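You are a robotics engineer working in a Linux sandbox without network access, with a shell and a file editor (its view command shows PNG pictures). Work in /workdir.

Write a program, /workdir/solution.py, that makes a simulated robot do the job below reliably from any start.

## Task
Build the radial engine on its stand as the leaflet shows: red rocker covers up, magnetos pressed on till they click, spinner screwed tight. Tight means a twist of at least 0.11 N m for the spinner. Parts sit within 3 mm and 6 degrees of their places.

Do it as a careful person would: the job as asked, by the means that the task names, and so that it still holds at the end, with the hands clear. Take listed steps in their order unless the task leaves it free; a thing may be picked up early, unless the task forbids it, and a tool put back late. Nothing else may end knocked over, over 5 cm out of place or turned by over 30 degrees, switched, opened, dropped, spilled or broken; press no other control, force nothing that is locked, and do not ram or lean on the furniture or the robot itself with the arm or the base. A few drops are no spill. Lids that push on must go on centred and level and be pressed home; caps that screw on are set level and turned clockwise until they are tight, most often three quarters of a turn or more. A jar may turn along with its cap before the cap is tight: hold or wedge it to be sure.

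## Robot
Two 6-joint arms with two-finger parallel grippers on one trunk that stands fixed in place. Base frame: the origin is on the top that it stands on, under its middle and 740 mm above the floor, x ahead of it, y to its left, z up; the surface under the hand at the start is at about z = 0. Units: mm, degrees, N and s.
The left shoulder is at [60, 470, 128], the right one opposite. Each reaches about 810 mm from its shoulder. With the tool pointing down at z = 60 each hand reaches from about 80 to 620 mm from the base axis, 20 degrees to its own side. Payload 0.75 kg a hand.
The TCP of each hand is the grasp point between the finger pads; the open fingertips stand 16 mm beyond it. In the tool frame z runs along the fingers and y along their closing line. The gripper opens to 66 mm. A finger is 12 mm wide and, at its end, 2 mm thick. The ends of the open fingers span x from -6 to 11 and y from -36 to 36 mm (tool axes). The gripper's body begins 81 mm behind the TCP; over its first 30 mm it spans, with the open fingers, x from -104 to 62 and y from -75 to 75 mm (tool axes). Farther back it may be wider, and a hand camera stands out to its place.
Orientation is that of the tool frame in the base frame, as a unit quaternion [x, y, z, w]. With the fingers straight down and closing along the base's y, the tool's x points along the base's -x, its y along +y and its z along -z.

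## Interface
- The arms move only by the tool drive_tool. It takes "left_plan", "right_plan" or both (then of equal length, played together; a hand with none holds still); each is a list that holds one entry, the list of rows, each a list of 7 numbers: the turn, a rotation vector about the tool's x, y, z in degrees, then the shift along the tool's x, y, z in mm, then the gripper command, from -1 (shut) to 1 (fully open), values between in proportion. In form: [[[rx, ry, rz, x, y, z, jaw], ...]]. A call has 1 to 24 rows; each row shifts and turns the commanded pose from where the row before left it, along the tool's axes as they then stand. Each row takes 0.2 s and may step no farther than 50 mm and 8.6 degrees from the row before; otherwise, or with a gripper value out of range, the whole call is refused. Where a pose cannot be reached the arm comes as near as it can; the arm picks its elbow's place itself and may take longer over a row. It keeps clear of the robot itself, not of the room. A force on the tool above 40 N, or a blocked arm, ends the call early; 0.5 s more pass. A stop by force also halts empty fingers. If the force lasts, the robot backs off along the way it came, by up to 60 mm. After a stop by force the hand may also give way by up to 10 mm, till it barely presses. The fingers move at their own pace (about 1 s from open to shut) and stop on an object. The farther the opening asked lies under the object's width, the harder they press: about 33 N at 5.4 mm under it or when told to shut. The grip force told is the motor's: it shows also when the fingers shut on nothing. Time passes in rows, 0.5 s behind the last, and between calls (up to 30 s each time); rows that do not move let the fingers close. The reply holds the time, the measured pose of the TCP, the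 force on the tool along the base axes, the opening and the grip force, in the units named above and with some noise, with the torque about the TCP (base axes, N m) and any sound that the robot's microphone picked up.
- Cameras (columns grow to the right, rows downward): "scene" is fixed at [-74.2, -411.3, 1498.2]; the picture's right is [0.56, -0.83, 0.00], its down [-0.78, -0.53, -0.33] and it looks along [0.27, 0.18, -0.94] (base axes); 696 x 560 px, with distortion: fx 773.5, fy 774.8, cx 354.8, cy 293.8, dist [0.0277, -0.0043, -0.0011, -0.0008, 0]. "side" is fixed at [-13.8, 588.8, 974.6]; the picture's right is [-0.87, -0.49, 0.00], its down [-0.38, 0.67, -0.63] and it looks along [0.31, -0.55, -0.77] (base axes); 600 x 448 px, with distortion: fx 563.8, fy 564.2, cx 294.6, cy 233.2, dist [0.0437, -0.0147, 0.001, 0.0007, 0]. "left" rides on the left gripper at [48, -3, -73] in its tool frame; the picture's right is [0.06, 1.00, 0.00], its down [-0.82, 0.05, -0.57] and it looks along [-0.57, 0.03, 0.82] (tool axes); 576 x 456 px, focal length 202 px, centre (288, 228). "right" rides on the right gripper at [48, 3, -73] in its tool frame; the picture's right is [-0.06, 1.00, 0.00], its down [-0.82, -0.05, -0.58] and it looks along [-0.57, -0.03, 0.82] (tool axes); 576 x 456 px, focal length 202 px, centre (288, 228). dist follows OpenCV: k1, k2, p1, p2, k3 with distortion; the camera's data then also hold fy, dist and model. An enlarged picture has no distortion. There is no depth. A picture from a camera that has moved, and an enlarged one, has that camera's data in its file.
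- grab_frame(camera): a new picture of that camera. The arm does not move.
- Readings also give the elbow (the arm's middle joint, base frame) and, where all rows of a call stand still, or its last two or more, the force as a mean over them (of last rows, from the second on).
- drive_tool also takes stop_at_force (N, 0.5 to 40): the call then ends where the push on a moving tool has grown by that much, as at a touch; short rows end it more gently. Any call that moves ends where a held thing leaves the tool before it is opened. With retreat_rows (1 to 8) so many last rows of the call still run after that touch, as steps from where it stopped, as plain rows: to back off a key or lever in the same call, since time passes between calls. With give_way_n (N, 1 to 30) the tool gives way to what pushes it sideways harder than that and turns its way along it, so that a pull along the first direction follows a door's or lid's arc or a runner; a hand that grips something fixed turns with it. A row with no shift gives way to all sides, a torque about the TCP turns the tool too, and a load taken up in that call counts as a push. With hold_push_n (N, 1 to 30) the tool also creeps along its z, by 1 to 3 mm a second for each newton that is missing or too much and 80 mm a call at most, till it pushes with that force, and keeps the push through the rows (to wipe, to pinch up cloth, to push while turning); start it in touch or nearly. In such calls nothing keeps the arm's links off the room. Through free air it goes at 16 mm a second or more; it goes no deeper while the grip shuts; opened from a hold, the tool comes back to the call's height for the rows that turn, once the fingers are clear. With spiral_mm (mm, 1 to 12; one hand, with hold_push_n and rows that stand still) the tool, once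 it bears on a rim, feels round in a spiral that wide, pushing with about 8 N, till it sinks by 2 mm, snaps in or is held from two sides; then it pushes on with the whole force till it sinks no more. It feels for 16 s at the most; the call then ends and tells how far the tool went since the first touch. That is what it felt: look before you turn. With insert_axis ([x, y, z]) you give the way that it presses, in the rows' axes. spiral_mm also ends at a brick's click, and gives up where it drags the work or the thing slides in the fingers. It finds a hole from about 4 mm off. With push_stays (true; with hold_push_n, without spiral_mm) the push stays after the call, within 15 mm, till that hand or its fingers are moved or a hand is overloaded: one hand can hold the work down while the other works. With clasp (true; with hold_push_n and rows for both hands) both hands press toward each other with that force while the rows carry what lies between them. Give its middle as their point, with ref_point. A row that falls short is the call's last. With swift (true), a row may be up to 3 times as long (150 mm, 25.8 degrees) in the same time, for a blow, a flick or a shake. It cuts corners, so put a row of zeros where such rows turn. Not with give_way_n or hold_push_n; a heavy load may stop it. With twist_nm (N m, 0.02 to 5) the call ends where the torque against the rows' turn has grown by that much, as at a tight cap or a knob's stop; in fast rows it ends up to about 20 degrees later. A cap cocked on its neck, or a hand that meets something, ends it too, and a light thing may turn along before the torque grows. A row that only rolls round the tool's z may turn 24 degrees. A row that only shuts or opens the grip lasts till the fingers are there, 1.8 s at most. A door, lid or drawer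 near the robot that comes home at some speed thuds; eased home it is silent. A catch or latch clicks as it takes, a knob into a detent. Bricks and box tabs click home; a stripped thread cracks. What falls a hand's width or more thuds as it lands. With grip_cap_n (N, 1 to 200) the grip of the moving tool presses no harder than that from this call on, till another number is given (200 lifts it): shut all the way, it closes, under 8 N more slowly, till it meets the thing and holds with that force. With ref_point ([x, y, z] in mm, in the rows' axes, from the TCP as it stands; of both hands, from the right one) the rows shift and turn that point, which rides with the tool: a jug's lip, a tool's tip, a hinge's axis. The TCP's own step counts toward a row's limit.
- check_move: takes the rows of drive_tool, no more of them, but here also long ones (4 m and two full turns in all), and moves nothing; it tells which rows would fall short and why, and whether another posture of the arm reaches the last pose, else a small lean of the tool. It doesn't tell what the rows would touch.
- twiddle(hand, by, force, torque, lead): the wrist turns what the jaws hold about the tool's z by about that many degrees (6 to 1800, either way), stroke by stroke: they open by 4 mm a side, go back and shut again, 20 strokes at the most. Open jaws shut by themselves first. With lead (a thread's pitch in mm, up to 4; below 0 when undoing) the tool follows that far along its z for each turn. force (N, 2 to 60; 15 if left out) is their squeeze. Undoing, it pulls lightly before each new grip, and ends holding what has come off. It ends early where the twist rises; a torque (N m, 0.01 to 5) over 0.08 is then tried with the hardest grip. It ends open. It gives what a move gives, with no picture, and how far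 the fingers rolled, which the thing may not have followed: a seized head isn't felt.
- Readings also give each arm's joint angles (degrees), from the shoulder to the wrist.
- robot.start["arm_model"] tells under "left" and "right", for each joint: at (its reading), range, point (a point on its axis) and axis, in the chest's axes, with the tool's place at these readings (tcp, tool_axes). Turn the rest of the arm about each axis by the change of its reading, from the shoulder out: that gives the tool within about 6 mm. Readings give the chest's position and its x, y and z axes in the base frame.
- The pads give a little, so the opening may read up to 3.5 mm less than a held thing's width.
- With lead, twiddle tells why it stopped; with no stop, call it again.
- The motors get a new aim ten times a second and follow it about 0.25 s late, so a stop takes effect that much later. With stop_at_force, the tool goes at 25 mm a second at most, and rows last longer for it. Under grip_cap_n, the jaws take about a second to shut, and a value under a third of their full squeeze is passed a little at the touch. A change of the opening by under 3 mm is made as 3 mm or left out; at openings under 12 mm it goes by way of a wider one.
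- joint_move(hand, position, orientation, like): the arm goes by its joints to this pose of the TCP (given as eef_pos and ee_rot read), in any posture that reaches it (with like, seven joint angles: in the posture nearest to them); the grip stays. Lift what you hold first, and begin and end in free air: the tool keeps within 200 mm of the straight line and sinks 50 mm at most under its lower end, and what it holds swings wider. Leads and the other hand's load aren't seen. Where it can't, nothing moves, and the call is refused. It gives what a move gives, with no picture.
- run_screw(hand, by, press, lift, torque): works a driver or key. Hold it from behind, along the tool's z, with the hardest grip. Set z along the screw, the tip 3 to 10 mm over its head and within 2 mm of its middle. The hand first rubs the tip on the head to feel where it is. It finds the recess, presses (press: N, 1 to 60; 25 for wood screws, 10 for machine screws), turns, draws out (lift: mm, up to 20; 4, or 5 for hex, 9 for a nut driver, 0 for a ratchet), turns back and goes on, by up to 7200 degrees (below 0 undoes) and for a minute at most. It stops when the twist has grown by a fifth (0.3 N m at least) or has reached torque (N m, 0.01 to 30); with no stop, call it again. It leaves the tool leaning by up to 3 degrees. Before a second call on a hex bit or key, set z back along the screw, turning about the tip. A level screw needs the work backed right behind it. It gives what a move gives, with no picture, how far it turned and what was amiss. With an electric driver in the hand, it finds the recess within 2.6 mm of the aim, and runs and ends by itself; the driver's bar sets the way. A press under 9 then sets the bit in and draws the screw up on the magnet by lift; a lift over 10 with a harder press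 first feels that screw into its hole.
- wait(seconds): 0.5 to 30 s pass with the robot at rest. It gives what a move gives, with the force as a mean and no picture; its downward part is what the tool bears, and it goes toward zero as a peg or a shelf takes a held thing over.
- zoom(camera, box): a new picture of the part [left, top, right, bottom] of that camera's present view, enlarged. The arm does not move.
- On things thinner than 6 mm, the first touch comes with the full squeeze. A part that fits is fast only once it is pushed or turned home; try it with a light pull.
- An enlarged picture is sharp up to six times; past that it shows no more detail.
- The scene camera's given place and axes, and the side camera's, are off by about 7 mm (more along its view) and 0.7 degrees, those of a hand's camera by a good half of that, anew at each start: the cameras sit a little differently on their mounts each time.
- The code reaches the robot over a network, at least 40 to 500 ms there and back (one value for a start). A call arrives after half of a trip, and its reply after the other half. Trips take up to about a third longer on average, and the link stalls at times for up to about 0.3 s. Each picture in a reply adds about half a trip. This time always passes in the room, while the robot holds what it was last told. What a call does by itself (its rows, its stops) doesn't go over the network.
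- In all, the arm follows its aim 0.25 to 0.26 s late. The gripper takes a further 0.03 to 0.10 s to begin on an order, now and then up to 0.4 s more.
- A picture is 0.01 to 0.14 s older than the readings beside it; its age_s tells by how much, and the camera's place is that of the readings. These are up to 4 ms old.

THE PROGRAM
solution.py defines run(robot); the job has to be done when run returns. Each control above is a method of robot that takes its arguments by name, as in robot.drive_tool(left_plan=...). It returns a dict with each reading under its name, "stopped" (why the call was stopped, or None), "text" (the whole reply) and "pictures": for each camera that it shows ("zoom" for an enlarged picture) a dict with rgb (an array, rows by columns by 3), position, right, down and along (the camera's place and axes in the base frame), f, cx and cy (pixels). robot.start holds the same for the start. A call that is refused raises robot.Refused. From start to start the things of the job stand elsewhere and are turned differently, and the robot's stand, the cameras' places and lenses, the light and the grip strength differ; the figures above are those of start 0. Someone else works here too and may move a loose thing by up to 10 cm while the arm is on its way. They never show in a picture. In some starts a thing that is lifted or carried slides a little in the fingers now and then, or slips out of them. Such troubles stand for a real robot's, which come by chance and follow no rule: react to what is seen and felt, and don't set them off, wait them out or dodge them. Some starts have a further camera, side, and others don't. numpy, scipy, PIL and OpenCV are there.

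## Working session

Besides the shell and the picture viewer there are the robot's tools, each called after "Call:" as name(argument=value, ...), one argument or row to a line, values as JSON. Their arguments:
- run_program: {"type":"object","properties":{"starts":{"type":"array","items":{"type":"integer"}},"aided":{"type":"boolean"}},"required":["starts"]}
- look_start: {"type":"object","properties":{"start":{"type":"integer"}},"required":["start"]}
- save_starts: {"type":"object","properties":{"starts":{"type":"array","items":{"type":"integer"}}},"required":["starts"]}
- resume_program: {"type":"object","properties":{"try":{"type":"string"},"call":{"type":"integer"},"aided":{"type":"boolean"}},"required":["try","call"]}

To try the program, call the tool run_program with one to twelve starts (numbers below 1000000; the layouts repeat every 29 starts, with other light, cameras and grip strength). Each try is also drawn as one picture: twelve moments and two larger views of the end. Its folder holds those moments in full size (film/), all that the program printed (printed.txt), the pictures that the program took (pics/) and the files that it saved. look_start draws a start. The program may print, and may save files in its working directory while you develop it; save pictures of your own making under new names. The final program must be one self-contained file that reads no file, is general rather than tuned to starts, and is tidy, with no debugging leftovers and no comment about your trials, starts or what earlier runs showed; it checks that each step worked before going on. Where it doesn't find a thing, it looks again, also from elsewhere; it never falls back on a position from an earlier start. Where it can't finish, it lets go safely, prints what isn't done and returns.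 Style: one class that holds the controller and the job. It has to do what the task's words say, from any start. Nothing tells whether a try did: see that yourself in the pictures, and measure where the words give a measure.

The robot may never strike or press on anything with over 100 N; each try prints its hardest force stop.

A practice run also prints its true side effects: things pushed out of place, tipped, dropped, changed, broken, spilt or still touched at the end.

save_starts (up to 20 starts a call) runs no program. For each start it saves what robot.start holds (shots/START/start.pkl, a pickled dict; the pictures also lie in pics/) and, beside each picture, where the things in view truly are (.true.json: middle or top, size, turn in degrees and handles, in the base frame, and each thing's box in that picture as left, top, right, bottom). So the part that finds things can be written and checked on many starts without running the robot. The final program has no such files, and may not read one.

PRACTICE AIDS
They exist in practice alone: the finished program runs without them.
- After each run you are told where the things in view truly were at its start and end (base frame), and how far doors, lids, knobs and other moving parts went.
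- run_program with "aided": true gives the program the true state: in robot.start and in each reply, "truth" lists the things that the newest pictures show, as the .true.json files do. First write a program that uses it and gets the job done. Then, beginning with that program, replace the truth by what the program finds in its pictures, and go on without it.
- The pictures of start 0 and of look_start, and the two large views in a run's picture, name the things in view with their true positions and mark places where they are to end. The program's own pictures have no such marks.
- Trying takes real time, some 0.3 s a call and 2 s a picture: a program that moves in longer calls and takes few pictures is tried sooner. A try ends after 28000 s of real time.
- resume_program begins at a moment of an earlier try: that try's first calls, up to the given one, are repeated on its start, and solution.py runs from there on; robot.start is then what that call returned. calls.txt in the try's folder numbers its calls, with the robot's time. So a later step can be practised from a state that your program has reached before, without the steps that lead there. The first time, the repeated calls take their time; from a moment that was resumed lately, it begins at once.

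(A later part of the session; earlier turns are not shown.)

View /workdir/v/a.png

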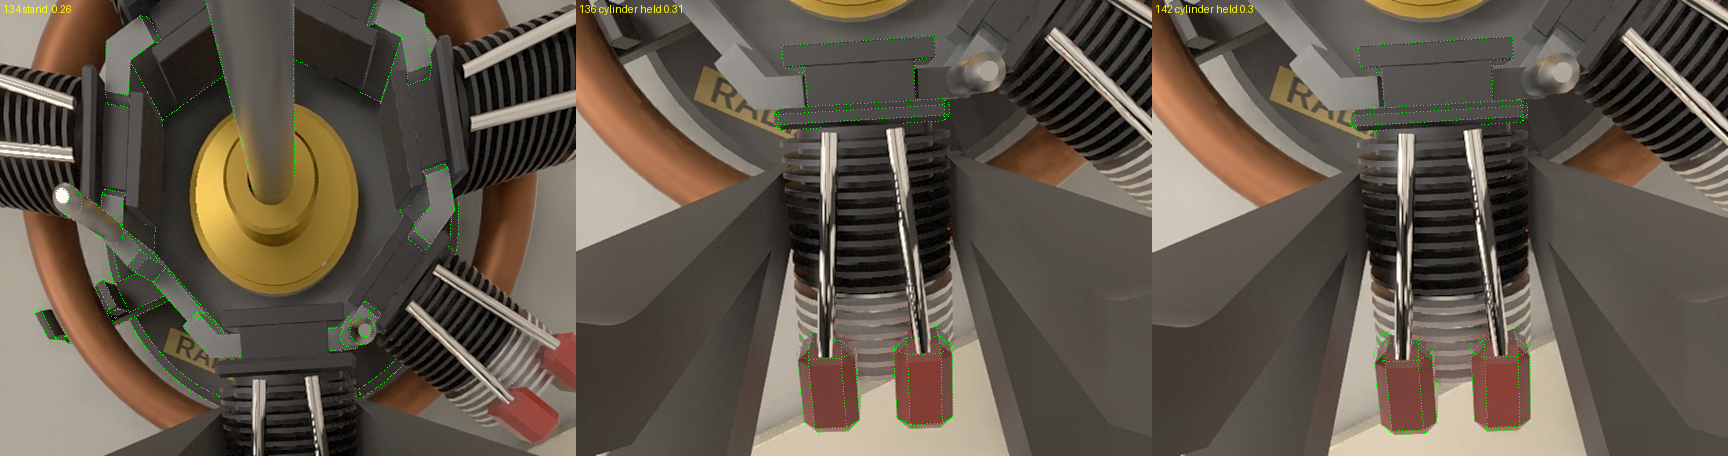

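```bash
cd /workdir && ls && wc -l src/*.py && cat mk.sh && cat src/a_geometry.py src/b_shapes.py
```

```text
__pycache__
ba.py
cs.py
dev.py
engine.py
fits
ft.py
geo.py
harness.py
log.sh
mk.sh
models.py
mont.py
mv.py
off.py
pics
pl.py
plot.py
runs
sf.py
shots
showlog.py
solution.py
src
start0
stats.py
sub.py
t1.py
t10.py
t11.py
t2.py
t3.py
t4.py
t5.py
t6.py
t7.py
t8.py
t9.py
v
views.py
   79 src/a_geometry.py
  165 src/b_shapes.py
  188 src/c_vision.py
   66 src/c_w_finder.py
   90 src/d_kinds.py
  348 src/e_core.py
  163 src/f_plan.py
  273 src/g_job.py
 1372 total
#!/bin/bash
cd /workdir; cat src/[a-z]_*.py > engine.py
"""Builds the model radial engine on its stand, in the order of its leaflet.

The parts are found by their colours, then measured by fitting the edges of their shapes to pictures
of the hand cameras. One Kalman filter holds the places of all parts together with the errors of the
arms and of their cameras, so that every picture also calibrates the arm that took it.
Poses are 4 x 4 matrices in mm; angles are in degrees, except in six-number twists (radians).
"""
import functools
from types import SimpleNamespace as Record

import cv2
import numpy as np
from scipy.ndimage import median_filter
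from scipy.spatial import ConvexHull, KDTree
from scipy.spatial.transform import Rotation


# ---------------------------------------------------------------- poses

def frame(axes, origin=(0, 0, 0)):
    pose = np.eye(4)
    pose[:3, :3], pose[:3, 3] = axes, origin
    return pose


def shift(x=0.0, y=0.0, z=0.0):
    return frame(np.eye(3), (x, y, z))


def twist(six):
    return frame(cv2.Rodrigues(np.array(six[3:], float))[0], six[:3])


def untwist(pose):
    return np.r_[pose[:3, 3], Rotation.from_matrix(pose[:3, :3]).as_rotvec()]


def turn(axis, degrees):
    six = np.zeros(6)
    six[3 + "xyz".index(axis)] = np.radians(degrees)
    return twist(six)


def inverse(pose):
    return frame(pose[:3, :3].T, -pose[:3, :3].T @ pose[:3, 3])


def moved(pose, points):
    return np.asarray(points, float) @ pose[:3, :3].T + pose[:3, 3]


def heading(pose):
    return np.degrees(np.arctan2(pose[1, 0], pose[0, 0]))


def lean(pose):
    return np.degrees(np.arccos(np.clip(pose[2, 2], -1, 1)))


def wrapped(degrees, period=360.0):
    return (degrees + period / 2) % period - period / 2


def squared_up(axes):
    u, _, v = np.linalg.svd(np.array(axes, float).T)
    return u @ v


def spread(across, along, tilt, spin):
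    """Covariance of a twist from standard deviations in mm and degrees."""
    return np.diag(np.r_[across, across, along, np.radians([tilt, tilt, spin])] ** 2)


def carried_over(pose, covariance):
    """A twist's covariance, given in the axes pose, in the axes that pose is given in."""
    axes = pose[:3, :3]
    adjoint = np.block([[axes, np.cross(pose[:3, 3], axes.T).T], [np.zeros((3, 3)), axes]])
    return adjoint @ covariance @ adjoint.T


# ---------------------------------------------------------------- shapes
# A shape is a list of convex solids, each (corners, tone). Solids of different tone show an edge
# where they meet. PLAIN solids hide what lies behind them, but their own edges are not used.

PLAIN, BORE = -1, 9
SEVENTH = 360 / 7
NOTCHES = [90 + k * SEVENTH for k in range(7)]
DOWELS = [-90 - SEVENTH, -90 + SEVENTH]
PINS = [90, 210, 330]
DOWEL_RADIUS, PIN_RADIUS = 39.0, 17.8
SHAFT_TOP, DOWEL_TOP, WALL_TOP, MAT_TOP = 150.0, 93.0, 70.0, 8.0


def lathe(profile, x=0.0, sides=32):
    angles = np.arange(sides) * 2 * np.pi / sides
    return np.array([[x + r * np.cos(a), r * np.sin(a), z] for r, z in profile for a in angles])


def block(xs, ys, zs):
    return np.array([[x, y, z] for x in xs for y in ys for z in zs], float)


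def bevelled(xs, ys, zs, bevel):
    spans = np.array([xs, ys, zs], float)
    return np.vstack([block(*(spans + np.outer(1 - kept, [bevel, -bevel]))) for kept in np.eye(3)])


def spun(corners, degrees):
    return moved(turn("z", degrees), corners)


def bore(radius, top, x=0.0):
    return lathe([(radius, top - 0.5), (radius, top + 0.02)], x)


def toothed(root, tip, teeth, height):
    tooth = np.vstack([block([root - 0.2], [-1.05, 1.05], [0, height]), block([tip], [-0.42, 0.42], [0, height])])
    return [(lathe([(root, 0), (root, height)]), 0)] + [(spun(tooth, k * 360 / teeth), 0) for k in range(teeth)]


def stand_solids():
    half = np.tan(np.pi / 7)
    solids = [(lathe([(62, 0), (62, 12.2), (58, 16.2)], sides=64), 0), (lathe([(24, 16.2), (24, 40.6)]), PLAIN),
              (np.vstack([spun(block([38], [38 * half], [40.6, 46]), a) for a in NOTCHES]), 1),
              (lathe([(4.97, 46), (4.97, 136)]), 2), (lathe([(4.9, 136), (4.9, 148)]), PLAIN),
              (lathe([(4.1, 148), (4.1, SHAFT_TOP)]), 3)]
    for a in NOTCHES:
        sill = [[x, side * x * half, z] for x in (33, 38) for side in (-1, 1) for z in (46, 54)]
        solids.append((spun(sill, a), 1))
        for side in (-1, 1):
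            cheek = [[x, side * y, z] for x in (33, 38)
                     for y, z in ((8.25, 54), (x * half, 54), (x * half, WALL_TOP), (9.75, WALL_TOP), (8.25, 68.3))]
            solids.append((spun(cheek, a), 1))
    for a in DOWELS:
        solids.append((spun(lathe([(2.55, WALL_TOP), (2.55, 90.6), (1.2, DOWEL_TOP)], DOWEL_RADIUS, 16), a), 3))
    for a in (45, 135, 225, 315):
        solids.append((spun(block([22, 77.8], [-4.6, 4.6], [25.6, 34.2]), a), 0))
        for back, face, brow in ((54, 58.3, 56.3), (77.8, 73.6, 75.6)):
            lug = [[x, y, z] for y in (-4.6, 4.6)
                   for x, z in ((back, 34.2), (face, 34.2), (face, 41.1), (brow, 43.9), (back, 43.9))]
            solids.append((spun(lug, a), 0))
    return solids


def ring_solids():
    section = lathe([(7, 0)], 66, 16)[:, [0, 2, 1]] + [0, 0, 7]
    return [(np.vstack([spun(section, a), spun(section, a + 7.5)]), 0) for a in np.arange(0, 360, 7.5)]


def drum_solids():
    return [(lathe([(22, 0.9), (22, 7), (20, 9)], sides=48), 0), (lathe([(11, 9), (11, 22), (10, 23)]), 0),
            (bore(5.35, 23), BORE)]


def cylinder_solids():
    """Its x runs from the foot to the head along the barrel, and is the radius on the engine less 58 mm."""
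    def barrel(profile):
        return lathe(profile, sides=24)[:, [2, 0, 1]]

    solids = [(block([29.9, 32.8], [-10.9, 10.9], [-7.8, 7.7]), 0), (block([32.8, 38.4], [-7.9, 7.9], [-7.8, 7.7]), 0),
              (bevelled([38.4, 41.4], [-12.45, 12.45], [-12, 12], 0.8), 0),
              (barrel([(13.5, 41.4), (13.5, 65.6)]), PLAIN), (barrel([(14, 65.6), (14, 78), (7, 84.4)]), PLAIN)]
    rocker = bevelled([72.8, 88.8], [3, 12], [5.9, 16.9], 2)
    rod = np.vstack([barrel([(1.3, 41.4)]) + [0, 4.3, 13.3], barrel([(1.3, 73)]) + [0, 7.6, 14.5]])
    for side in (-1, 1):
        solids += [(rocker * [1, side, 1], 1), (rod * [1, side, 1], PLAIN)]
    return [(corners + [-58, 0, 14], tone) for corners, tone in solids]


def cover_solids():
    corners = [spun(block([41.45], [0], [0, 8.2]), -90 + k * SEVENTH) for k in (0, 2, 3, 4, 5)]
    plate = np.vstack(corners + [spun(block([34.1], [-10.9, 10.9], [0, 8.2]), a) for a in DOWELS])
    ear = np.vstack([lathe([(9.05, 8.2), (9.05, 12)], DOWEL_RADIUS, 12), block([22], [-9.05, 9.05], [8.2, 12])])
    solids = [(plate, 0), (lathe([(29, 8.2), (29, 18.3), (28.5, 19.2)], sides=48), 0), (bore(5.3, 19.2), BORE)]
    for a in PINS:
        solids.append((spun(lathe([(2.58, 19.2), (2.58, 28.7), (1.2, 31)], PIN_RADIUS, 16), a), 1))
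    for a in DOWELS:
        solids += [(spun(ear, a), 0), (spun(bore(2.72, 12, DOWEL_RADIUS), a), BORE)]
    return solids + [(spun(lathe([(1.77, 8.2), (1.77, 10)], 34, 6), a), 1) for a in NOTCHES]


def magneto_solids():
    return [(lathe([(8, 0), (8, 16)]), 0), (lathe([(7, 16), (7, 20)]), PLAIN), (lathe([(8, 20), (8, 30), (5, 33)]), 0)]


def planet_solids():
    return toothed(7.0, 8.05, 16, 12) + [(bore(2.7, 12), BORE)]


def sun_solids():
    return toothed(8.5, 9.52, 19, 12) + [(lathe([(8.03, 12), (8.03, 22)]), 0), (bore(5.3, 22), BORE)]


def nose_solids():
    return [(lathe([(29, 0), (29, 12), (26.55, 18.2), (16, 32)], sides=48), 0), (bore(5.32, 32), BORE)]


def propeller_solids():
    blade = np.vstack([block([14], [-5, 5], [3, 13]), block([55], [-12, 12], [2, 14]), block([110], [-3, 3], [6, 10])])
    return [(lathe([(15, 1), (15, 15), (14, 16)]), 0), (bore(5.35, 16), BORE), (blade, PLAIN), (spun(blade, 180), PLAIN)]


def spinner_solids():
    return [(lathe([(15, 1.5), (15, 12.7), (14.45, 17), (13.2, 22), (10.35, 27), (6.3, 31), (2.5, 33.4), (0.2, 34)]), 0)]


def finger_solids(side):
    """One finger in the tool's axes, with its tip's inner face at y = 0."""
    def bar(outline):
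        return np.array([[x, side * y, z] for x, z in outline for y in ((16 - z) * 0.103, 2.3 + (16 - z) * 0.398)])

    base = np.vstack([bar([(-18.9, -32), (18.5, -32)]), block([-20, 30], [5 * side, 30 * side], [-44, -58])])
    return [(bar([(-1.05, 16), (8.8, 16), (12.5, -2.3), (-7.85, -2.3)]), 0),
            (bar([(2.7, -2.3), (12.5, -2.3), (18.5, -32), (8.5, -32)]), 0),
            (bar([(2.7, -2.3), (-7.85, -2.3), (-18.9, -32), (-10.6, -32)]), 0), (base, PLAIN)]


def make_shape(solids, pitch=0.5):
    """The faces of each solid, and points along its edges with the normals of the two faces that meet there."""
    faces, edges, cloud = [], [], []
    for index, (corners, tone) in enumerate(solids):
        hull = ConvexHull(corners)
        faces.append(hull.equations[np.unique(hull.equations.round(4), axis=0, return_index=True)[1]])
        cloud.append(np.linspace(corners[hull.simplices], corners[hull.simplices[:, [1, 2, 0]]], 30).reshape(-1, 3))
        for face, (corner, neighbours) in enumerate(zip(hull.simplices, hull.neighbors)):
            for k, other in enumerate(neighbours):
                first, second = hull.equations[face, :3], hull.equations[other, :3]
                if tone != PLAIN and other > face and first @ second < 0.99995:
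                    edges.append(np.r_[corners[corner[k - 1]], corners[corner[k - 2]], first, second, index])
    edges = np.array(edges)
    lengths = np.linalg.norm(edges[:, 3:6] - edges[:, :3], axis=1)
    counts = np.maximum(1, np.round(lengths / pitch)).astype(int)
    share = np.concatenate([(np.arange(n) + 0.5) / n for n in counts])[:, None]
    edges, lengths = np.repeat(edges, counts, axis=0), np.repeat(lengths, counts)[:, None]
    centres = np.array([(corners.min(0) + corners.max(0)) / 2 for corners, _ in solids])
    points = edges[:, :3] * (1 - share) + edges[:, 3:6] * share
    cloud = np.vstack(cloud)
    cloud = cloud[np.unique(np.round(cloud / 3) @ [1, 1e3, 1e6], return_index=True)[1]]
    return Record(solids=solids, faces=faces, cloud=cloud, centres=centres, corners=np.vstack([corners for corners, _ in solids]),
                  radii=np.array([np.linalg.norm(s[0] - c, axis=1).max() for s, c in zip(solids, centres)]),
                  points=points, ways=(edges[:, 3:6] - edges[:, :3]) / lengths, first=edges[:, 6:9],
                  second=edges[:, 9:12], owner=edges[:, 12].astype(int), middle=(points.min(0) + points.max(0)) / 2,
                  sharp=(edges[:, 6:9] * edges[:, 9:12]).sum(1) < np.cos(np.radians(28)))
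```

```bash
cd /workdir && cat src/c_vision.py src/c_w_finder.py src/d_kinds.py
```

```text
# ---------------------------------------------------------------- fitting a shape to a picture
# "bodies" is a list of (shape, pose in the camera's axes).

def project(picture, points):
    return points[..., :2] / points[..., 2:] * picture["f"] + [picture["cx"] - 0.5, picture["cy"] - 0.5]


def rays_through(picture, pixels):
    rays = np.c_[(pixels - [picture["cx"] - 0.5, picture["cy"] - 0.5]) / picture["f"], np.ones(len(pixels))]
    return rays / np.linalg.norm(rays, axis=1)[:, None]


def cast(bodies, rays):
    """What each ray meets first: its distance, the normal and tone there, and the indices of body and solid."""
    hit = Record(far=np.full(len(rays), 1e6), normal=np.zeros((len(rays), 3)), label=np.full((len(rays), 3), -9))
    for body, (shape, pose) in enumerate(bodies):
        eye, local = inverse(pose)[:3, 3], rays @ pose[:3, :3]
        towards = shape.centres - eye
        reach = towards @ local.T
        near = ((towards ** 2).sum(1) - shape.radii ** 2)[:, None] < reach * np.abs(reach)
        near[(towards ** 2).sum(1) < shape.radii ** 2] = True
        for solid in np.nonzero(near.any(1))[0]:
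            which, faces = np.nonzero(near[solid])[0], shape.faces[solid]
            slope = local[which] @ faces[:, :3].T + 1e-12
            crossing = -(faces[:, :3] @ eye + faces[:, 3]) / slope
            entries = np.where(slope < 0, crossing, -1e9)
            entry, leave = entries.max(1), np.where(slope > 0, crossing, 1e9).min(1)
            met = (entry < leave) & (entry > 0) & (entry < hit.far[which])
            hit.far[which[met]] = entry[met]
            hit.normal[which[met]] = faces[entries[met].argmax(1), :3] @ pose[:3, :3].T
            hit.label[which[met]] = shape.solids[solid][1], body, solid
    return hit


def projected_edges(picture, shape, pose, which):
    """Pixels and unit normals of some edge points, and how far a unit step along each edge goes in the picture."""
    points = moved(pose, shape.points[which])
    pixels = project(picture, points)
    along = (project(picture, points + 0.01 * shape.ways[which] @ pose[:3, :3].T) - pixels) * 100
    size = np.linalg.norm(along, axis=1) + 1e-9
    return pixels, along[:, ::-1] * [-1, 1] / size[:, None], size * points[:, 2] / picture["f"]


def visible_edges(picture, bodies, pitch=4):
    """Indices of the first body's edge points that should show as edges, about one in each pitch of pixels."""
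    shape, pose = bodies[0]
    view = inverse(pose)[:3, 3] - shape.points
    first, second = (view * shape.first).sum(1) > 0, (view * shape.second).sum(1) > 0
    which = np.nonzero(((first != second) | (shape.sharp & first)) & (moved(pose, shape.points)[:, 2] > 20))[0]
    pixels, normals, size = projected_edges(picture, shape, pose, which)
    inside = (pixels > 4).all(1) & (pixels < np.array(picture["rgb"].shape[1::-1]) - 5).all(1) & (size > 0.2)
    which, pixels, normals = which[inside], pixels[inside], normals[inside]
    hit = cast(bodies, rays_through(picture, np.vstack([pixels + 1.2 * normals, pixels - 1.2 * normals])))
    far, normal, label = (a.reshape(2, len(which), *a.shape[1:]) for a in (hit.far, hit.normal, hit.label))
    distance = np.linalg.norm(view[which], axis=1)
    slack = 0.5 + 7 * distance / picture["f"]
    differ = (label[0, :, 0] != label[1, :, 0]) | ((normal[0] * normal[1]).sum(1) < 0.9) | (np.ptp(far, axis=0) > 3 * slack)
    own = (label[..., 1] == 0) & (label[..., 2] == shape.owner[which])
    shows = differ & own.any(0) & (own | (far > distance - slack)).all(0)
    cells = np.c_[pixels // pitch, np.round(np.arctan2(normals[:, 1], normals[:, 0]) % np.pi / 0.8)]
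    return which[shows][np.unique(cells[shows], axis=0, return_index=True)[1]]


def edge_maps(picture):
    """The smoothed logarithm of a picture, its grain, and at half size a map of edges for each of 8 directions."""
    if "edges" not in picture:
        image = cv2.GaussianBlur(np.log(picture["rgb"].astype(np.float32) + 25), (0, 0), 1.0)
        small = cv2.resize(image, None, fx=0.5, fy=0.5, interpolation=cv2.INTER_AREA)
        gx, gy = cv2.Sobel(small, cv2.CV_32F, 1, 0) / 16, cv2.Sobel(small, cv2.CV_32F, 0, 1) / 16
        grain = max(0.006, 3 * float(np.median(np.sqrt((gx * gx + gy * gy).sum(2)))))
        power = np.array([np.linalg.norm(gx * np.cos(a) + gy * np.sin(a), axis=2) for a in np.arange(8) * np.pi / 8])
        crosswise = np.roll(power, 4, axis=0)
        directed = ((power - crosswise) / (power + crosswise + 2 * grain)).astype(np.float32)
        picture["edges"] = Record(image=image, grain=grain, directed=directed)
    return picture["edges"]


def edge_candidates(picture, pixels, normals, reach):
    """Offsets and weights of the four strongest edges along each normal."""
    maps, steps = edge_maps(picture), np.arange(-reach - 2, reach + 3)
    lines, profile = pixels[:, None] + steps[None, :, None] * normals[:, None], 0
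    for aside in range(-2, 3):
        at = (lines + aside * (normals[:, ::-1] * [1, -1])[:, None]).astype(np.float32)
        profile = profile + cv2.remap(maps.image, at[..., 0], at[..., 1], cv2.INTER_LINEAR, borderMode=cv2.BORDER_REPLICATE)
    slope = np.linalg.norm(profile[:, 2:] - profile[:, :-2], axis=2) / 10
    peaks = np.where((slope[:, 1:-1] >= slope[:, :-2]) & (slope[:, 1:-1] > slope[:, 2:]), slope[:, 1:-1], 0)
    best, rows = np.argsort(-peaks, axis=1)[:, :4], np.arange(len(pixels))[:, None]
    before, top, after = slope[rows, best], slope[rows, best + 1], slope[rows, best + 2]
    offsets = best - reach + np.clip((before - after) / (2 * (before - 2 * top + after) - 1e-9), -0.5, 0.5)
    strength = peaks[rows, best]
    return offsets, strength ** 2 / (strength ** 2 + (1.5 * maps.grain) ** 2) * np.sqrt(np.minimum(strength, 0.1) / 0.03)


def pixel_gains(picture, shape, pose, which, directions):
    """How far edge points move along these directions of the picture for each component of the body's twist."""
    points = moved(pose, shape.points[which])
    gains = np.c_[directions, -(directions * points[:, :2]).sum(1) / points[:, 2]] * picture["f"] / points[:, 2:]
    gains = gains @ pose[:3, :3]
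    return np.c_[gains, np.cross(shape.points[which], gains)]


def direction_bins(normals):
    return np.round(np.arctan2(normals[:, 1], normals[:, 0]) * 8 / np.pi).astype(int) % 8


def match_score(picture, shape, pose, which):
    pixels, normals, _ = projected_edges(picture, shape, pose, which)
    directed = edge_maps(picture).directed
    x, y = np.round((pixels - 0.5) / 2).astype(int).clip(0, np.array(directed.shape[:0:-1]) - 1).T
    return float(directed[direction_bins(normals), y, x].mean())


def coarse_guesses(picture, shape, pose, which, prior, count=3):
    """Twists worth refining: poses drawn from the prior, each slid over the picture to where it matches best."""
    rng = np.random.default_rng(0)
    which = rng.permutation(which)[:160]
    gains = np.vstack([pixel_gains(picture, shape, pose, which, np.tile(way, (len(which), 1))) for way in np.eye(2)])
    centre_gain = gains.reshape(2, -1, 6).mean(1)
    centre_spread = centre_gain @ prior @ centre_gain.T + np.eye(2)
    reach = int(np.clip(1.6 * np.sqrt(centre_spread.diagonal().max()), 3, 90))
    pad = 2 * reach + 2
    directed = np.pad([cv2.GaussianBlur(m, (0, 0), 1.0) for m in edge_maps(picture).directed], ((0, 0), (pad, pad), (pad, pad)))
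    slides = 2.0 * np.stack(np.meshgrid(*[np.arange(-reach, reach + 1)] * 2), -1)
    slide_cost = 0.004 * ((slides @ np.linalg.inv(centre_spread)) * slides).sum(2)
    recentre = prior @ centre_gain.T @ np.linalg.inv(centre_spread)
    root, weight = np.linalg.cholesky(prior), np.linalg.inv(prior)
    found, around = [], np.zeros(6)
    for scale, draws in ((0.0, 1), (1.2, 70), (0.6, 35), (0.3, 25)):
        for _ in range(draws):
            step = scale * root @ rng.standard_normal(6)
            guess = around + step - recentre @ centre_gain @ step
            pixels, normals, _ = projected_edges(picture, shape, pose @ twist(guess), which)
            corner = np.round((pixels - centre_gain @ guess - 0.5) / 2).astype(int) + pad - reach
            corner = corner.clip(0, np.array(directed.shape[:0:-1]) - 2 * reach - 1)
            total = sum(directed[k, y:y + 2 * reach + 1, x:x + 2 * reach + 1] for k, (x, y) in zip(direction_bins(normals), corner))
            total = total / len(which) - slide_cost
            best = np.unravel_index(total.argmax(), total.shape)
            guess = guess + recentre @ (slides[best] - centre_gain @ guess)
            found.append((total[best] + slide_cost[best] - 0.004 * guess @ weight @ guess, guess))
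        found.sort(key=lambda entry: -entry[0])
        around = found[0][1]
    guesses = []
    for _, guess in found:
        if len(guesses) < count and all(np.std(gains @ (guess - other)) > 3 or np.abs(centre_gain @ (guess - other)).max() > 6
                                        for other in guesses):
            guesses.append(guess)
    return guesses


def refine(picture, shape, pose, which, prior, guess, widths):
    """Draws the edges onto the picture's. Returns the twist, and what the picture alone would add to it, how surely."""
    weight = np.linalg.inv(prior)
    for width in widths:
        now = pose @ twist(guess)
        pixels, normals, _ = projected_edges(picture, shape, now, which)
        offsets, strengths = edge_candidates(picture, pixels, normals, int(2.5 * width + 3))
        gains, step = pixel_gains(picture, shape, now, which, normals), np.zeros(6)
        for _ in range(5):
            votes = strengths * np.exp(-0.5 * ((offsets - (gains @ step)[:, None]) / width) ** 2)
            total = votes.sum(1)
            trust = total / (total + 0.15) / width ** 2 / max(3, len(which) / 150)
            information = gains.T @ (gains * trust[:, None])
            pull = gains.T @ (trust * (votes * offsets).sum(1) / (total + 1e-12))
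            step = np.linalg.solve(information + weight, pull - weight @ guess)
        guess = untwist(twist(guess) @ twist(step))
    doubt = np.linalg.inv(information + 1e-4 * weight)
    return Record(twist=guess, rest=doubt @ (pull - information @ step), doubt=doubt)


def fit_shape(picture, bodies, prior):
    """Fits the first body, whose twist has the covariance prior. None if too little of it is in view."""
    (shape, pose), best = bodies[0], None
    which = visible_edges(picture, bodies)
    if len(which) < 25:
        return None
    for guess in coarse_guesses(picture, shape, pose, which, prior):
        fit = refine(picture, shape, pose, which, prior, guess, (4, 3, 2))
        fit.merit = match_score(picture, shape, pose @ twist(fit.twist), which) - 0.004 * fit.twist @ np.linalg.solve(prior, fit.twist)
        if best is None or fit.merit > best.merit:
            best = fit
    which = visible_edges(picture, [(shape, pose @ twist(best.twist))] + bodies[1:])
    if len(which) < 25:
        return None
    fit = refine(picture, shape, pose, which, prior, best.twist, (2, 1.5, 1, 1))
    fit.score, fit.count = match_score(picture, shape, pose @ twist(fit.twist), which), len(which)
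    return fit



# ---------------------------------------------------------------- finding parts by their colours
# Colours are the logarithms of brightness, redness and blueness, less those of the table or mat around.

CELL = 2.0
GRID = np.stack(np.meshgrid(np.arange(0, 600, CELL), np.arange(-720, 380, CELL), indexing="ij"), -1)
CLEAR_ROWS = 190
COLOURS = {
    "ground": ((0.03, 0, 0), (0.11, 0.04, 0.07)),
    "silver": ((-0.25, -0.01, 0.04), (0.15, 0.03, 0.06)),
    "grey": ((-0.42, -0.06, 0.1), (0.2, 0.03, 0.06)),
    "black": ((-1.2, 0, 0), (0.33, 0.07, 0.1)),
    "red": ((-0.55, 0.8, 0), (0.35, 0.27, 0.1)),
    "blue": ((-0.45, -0.26, 0.34), (0.25, 0.07, 0.09)),
    "brown": ((-0.64, 0.43, -0.29), (0.25, 0.11, 0.09)),
    "gold": ((-0.65, 0.2, -0.7), (0.35, 0.1, 0.3)),
}


def circles(radii, z, sides=8):
    return lathe([(r, z) for r in radii], 0, sides)


def top_view(pictures, camera, height):
    """The colours that the pictures of one camera show on a level plane; NaN where they show nothing."""
    local = moved(inverse(camera), np.dstack([GRID, np.full(GRID.shape[:2], height)]))
    view = np.full(local.shape, np.nan, np.float32)
    for picture in pictures:
        pixels = project(picture, np.dstack([local[..., :2], local[..., 2].clip(1)])).astype(np.float32)
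        seen = ((pixels >= -0.5) & (pixels <= np.array(picture["rgb"].shape[1::-1]) - 0.5)).all(2)
        smooth = cv2.GaussianBlur(picture["rgb"].astype(np.float32), (0, 0), picture["f"] / 400)
        view[seen] = np.log(cv2.remap(smooth, pixels, None, cv2.INTER_LINEAR, borderMode=cv2.BORDER_REPLICATE) + 8)[seen]
    return view @ np.float32([[1 / 3, 1, 0], [1 / 3, -1, -1], [1 / 3, 0, 1]])


def colour_maps(pictures, camera):
    """Gives a function that tells, for a height over the mats, how well each cell matches each colour."""
    coarse = top_view(pictures, camera, MAT_TOP)[::6, ::6]
    coarse = np.where(np.isnan(coarse), np.nanmedian(coarse, axis=(0, 1)), coarse)
    ground = cv2.resize(median_filter(coarse, (19, 19, 1)), GRID.shape[1::-1])

    @functools.cache
    def at_height(height):
        view = top_view(pictures, camera, MAT_TOP + height) - ground
        likes = {name: np.exp(-0.5 * (((view - np.float32(mean)) / np.float32(width)) ** 2).sum(2))
                 for name, (mean, width) in COLOURS.items()}
        return {name: np.nan_to_num(like / (sum(likes.values()) + 0.01)) for name, like in likes.items()}

    return at_height


def mark_scores(maps, marks, headings):
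    """For each cell, how well a part's marks show there at the best of these headings, and that heading.
    A mark is some points at one height with the colours that they have or, after a "not", do not have."""
    def shown(share, points):
        cells = np.round(points[:, :2] / CELL).astype(int) + pad
        return sum(share[i:i + GRID.shape[0], j:j + GRID.shape[1]] for i, j in cells) / len(cells)

    pad, shares = 60, []
    for words, points in marks:
        share = sum(maps(points[0, 2])[word] for word in words.split() if word != "not")
        shares.append(np.pad(1 - share if words.startswith("not") else share, pad))
    scores = np.array([np.prod([shown(share, spun(points, angle)) for share, (_, points) in zip(shares, marks)], axis=0)
                       for angle in headings])
    return scores.max(0), np.array(headings)[scores.argmax(0)]


# ---------------------------------------------------------------- the parts, and how they are held

PAD = np.array([3.5, 0, 12])
DOWN = turn("y", 180)
ROUND = range(0, 360, 15)


def hold(point, yaw, tilt, roll=0):
    """The tool's pose with its pads at a point. At yaw 0 the camera is on the side of -x, and a tilt lowers it."""
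    return shift(*point) @ turn("z", yaw) @ turn("y", -tilt) @ turn("x", roll) @ DOWN @ shift(*-PAD)


def upright_holds(height, yaws=(0,), tilts=(0, 8, -8, 16, -16, -24, 24, -32)):
    return [(hold((0, 0, height), yaw, tilt), abs(tilt) / 10) for yaw in yaws for tilt in tilts]


def kind(solids, size_doubt, width=0, holds=(), round_=True, least_score=0.2, pitch=0):
    return Record(solids=solids, size_doubt=size_doubt, width=width, holds=holds, round=round_, least_score=least_score, pitch=pitch)


KINDS = {
    "stand": kind(stand_solids, 0.001, round_=False, least_score=0.12),
    "ring": kind(ring_solids, 0.002, 14, [(hold((0, side * 66, 7.5), 0, 0, -side * roll), roll / 10)
                                          for side in (-1, 1) for roll in (10, 14, 18)]),
    "drum": kind(drum_solids, 0.003, 22, upright_holds(19)),
    "cylinder": kind(cylinder_solids, 0.003, 27, [(hold((-4, 0, 13 if roll else 11), yaw, tilt, roll), cost) for yaw, tilt, roll, cost in (
        (0, -18, 0, 0), (0, -24, 0, 0.3), (0, -32, 0, 2), (180, 8, 0, 1), (180, 14, 0, 1.5),
        (0, -18, 15, 3), (0, -18, -15, 3), (180, 8, 15, 3), (180, 8, -15, 3))], False),
    "cover": kind(cover_solids, 0.002, 58, upright_holds(15, (90, 270), (0, -8, 8)), False),
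    "magneto": kind(magneto_solids, 0.004, 16, upright_holds(15)),
    "planet": kind(planet_solids, 0.004, 15, upright_holds(7), pitch=360 / 16),
    "sun": kind(sun_solids, 0.004, 16, upright_holds(18), pitch=360 / 19),
    "nose": kind(nose_solids, 0.003, 58, upright_holds(8)),
    "propeller": kind(propeller_solids, 0.004, 30, upright_holds(8, (0, 180)), False),
    "spinner": kind(spinner_solids, 0.005, 30, [(hold((-PAD[0], 0, 8), 0, 0), 0)]),
}


# How each kind shows from above. The kinds are sought in this order, the plainest last.
MARKS = {
    "stand": [("black", circles([54], 8, 16)), ("grey black", circles([12, 26], 40)), ("not black", circles([96], 0, 12)),
              ("gold brown", block([-16, -8, 0, 8, 16], [-50], [8]))],
    "ring": [("brown", circles([66], 12, 24)), ("not brown", circles([52, 80], 12, 12))],
    "drum": [("gold", circles([14, 18], 8)), ("ground silver", circles([34], 8))],
    "cylinder": [("red", block([18, 22, 26], [-7.5, 7.5], [28])), ("black", block([-22, -16, -10, -4], [-9, 9], [20])),
                 ("not red black", block([-20, 0, 20], [-24, 24], [12])), ("not red", block([-20, -10, 0, 40], [-7.5, 7.5], [28]))],
    "propeller": [("brown", block(range(-84, 85, 8), [0], [12])), ("not brown", block(range(-80, 81, 20), [-24, 24], [12])),
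                  ("gold", block([-106, -102, 102, 106], [0], [8]))],
    "nose": [("blue", circles([12, 20], 16)), ("not blue", circles([42], 12)), ("ground silver", circles([46], 8))],
    "cover": [("grey", circles([12, 24, 32], 12)), ("ground silver", circles([58], 8, 12)),
              ("grey silver", np.vstack([spun(block([41, 45], [-4, 4], [8]), a) for a in DOWELS])),
              ("not grey", np.vstack([spun(block([44], [-4, 4], [8]), a) for a in NOTCHES]))],
    "spinner": [("red", circles([3, 7, 10], 16)), ("ground silver", circles([28], 12))],
    "sun": [("gold", circles([4, 7], 12)), ("not gold", circles([20], 12)), ("ground", circles([24], 12))],
    "magneto": [("black", circles([2, 5], 16)), ("ground", circles([26], 12))],
    "planet": [("silver grey", circles([2, 5], 8)), ("ground", circles([17, 22], 8))],
}
COUNTS = {"cylinder": 7, "magneto": 2, "planet": 3}


def gate(top, depth=3.0, aside=(0, 0), push=4.0):
    """A narrow place on the way down to a seat: it begins at the height top, and is passed best with this offset."""
    return Record(top=top, passed=top - depth, aside=aside, push=push)


def seat_on(base, pose, *gates, spins=ROUND, point=(0, 0, 0), push=4.0, guided=True):
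    """Where a part belongs, in the axes of base, and by what angles it may lie turned. Its point must be in line.
    On a guided seat a shaft or a pin runs through it."""
    return Record(base=base, pose=pose, gates=gates, spins=spins, point=np.array(point), push=push, guided=guided)


def hand_solids(opening):
    """The room that a hand takes up, in the tool's axes: its fingers, its body and its camera."""
    fingers = [corners + [0, side * opening / 2, 0] for side in (-1, 1) for corners, _ in finger_solids(side)]
    camera = moved(shift(48, 0, -73) @ turn("y", -35), block([-22, 22], [-25, 25], [-30, 2]))
    return fingers + [block([-104, 62], [-75, 75], [-81, -200]), block([-30, 30], [-30, 30], [-75, -81]), camera]


def distance(arm, pose):
    return np.linalg.norm(pose[:2, 3] - arm.pivots[0][:2])


class Stuck(Exception):
    """A step cannot be finished."""


class Lost(Stuck):
    """A part is not where it was thought to be."""
```

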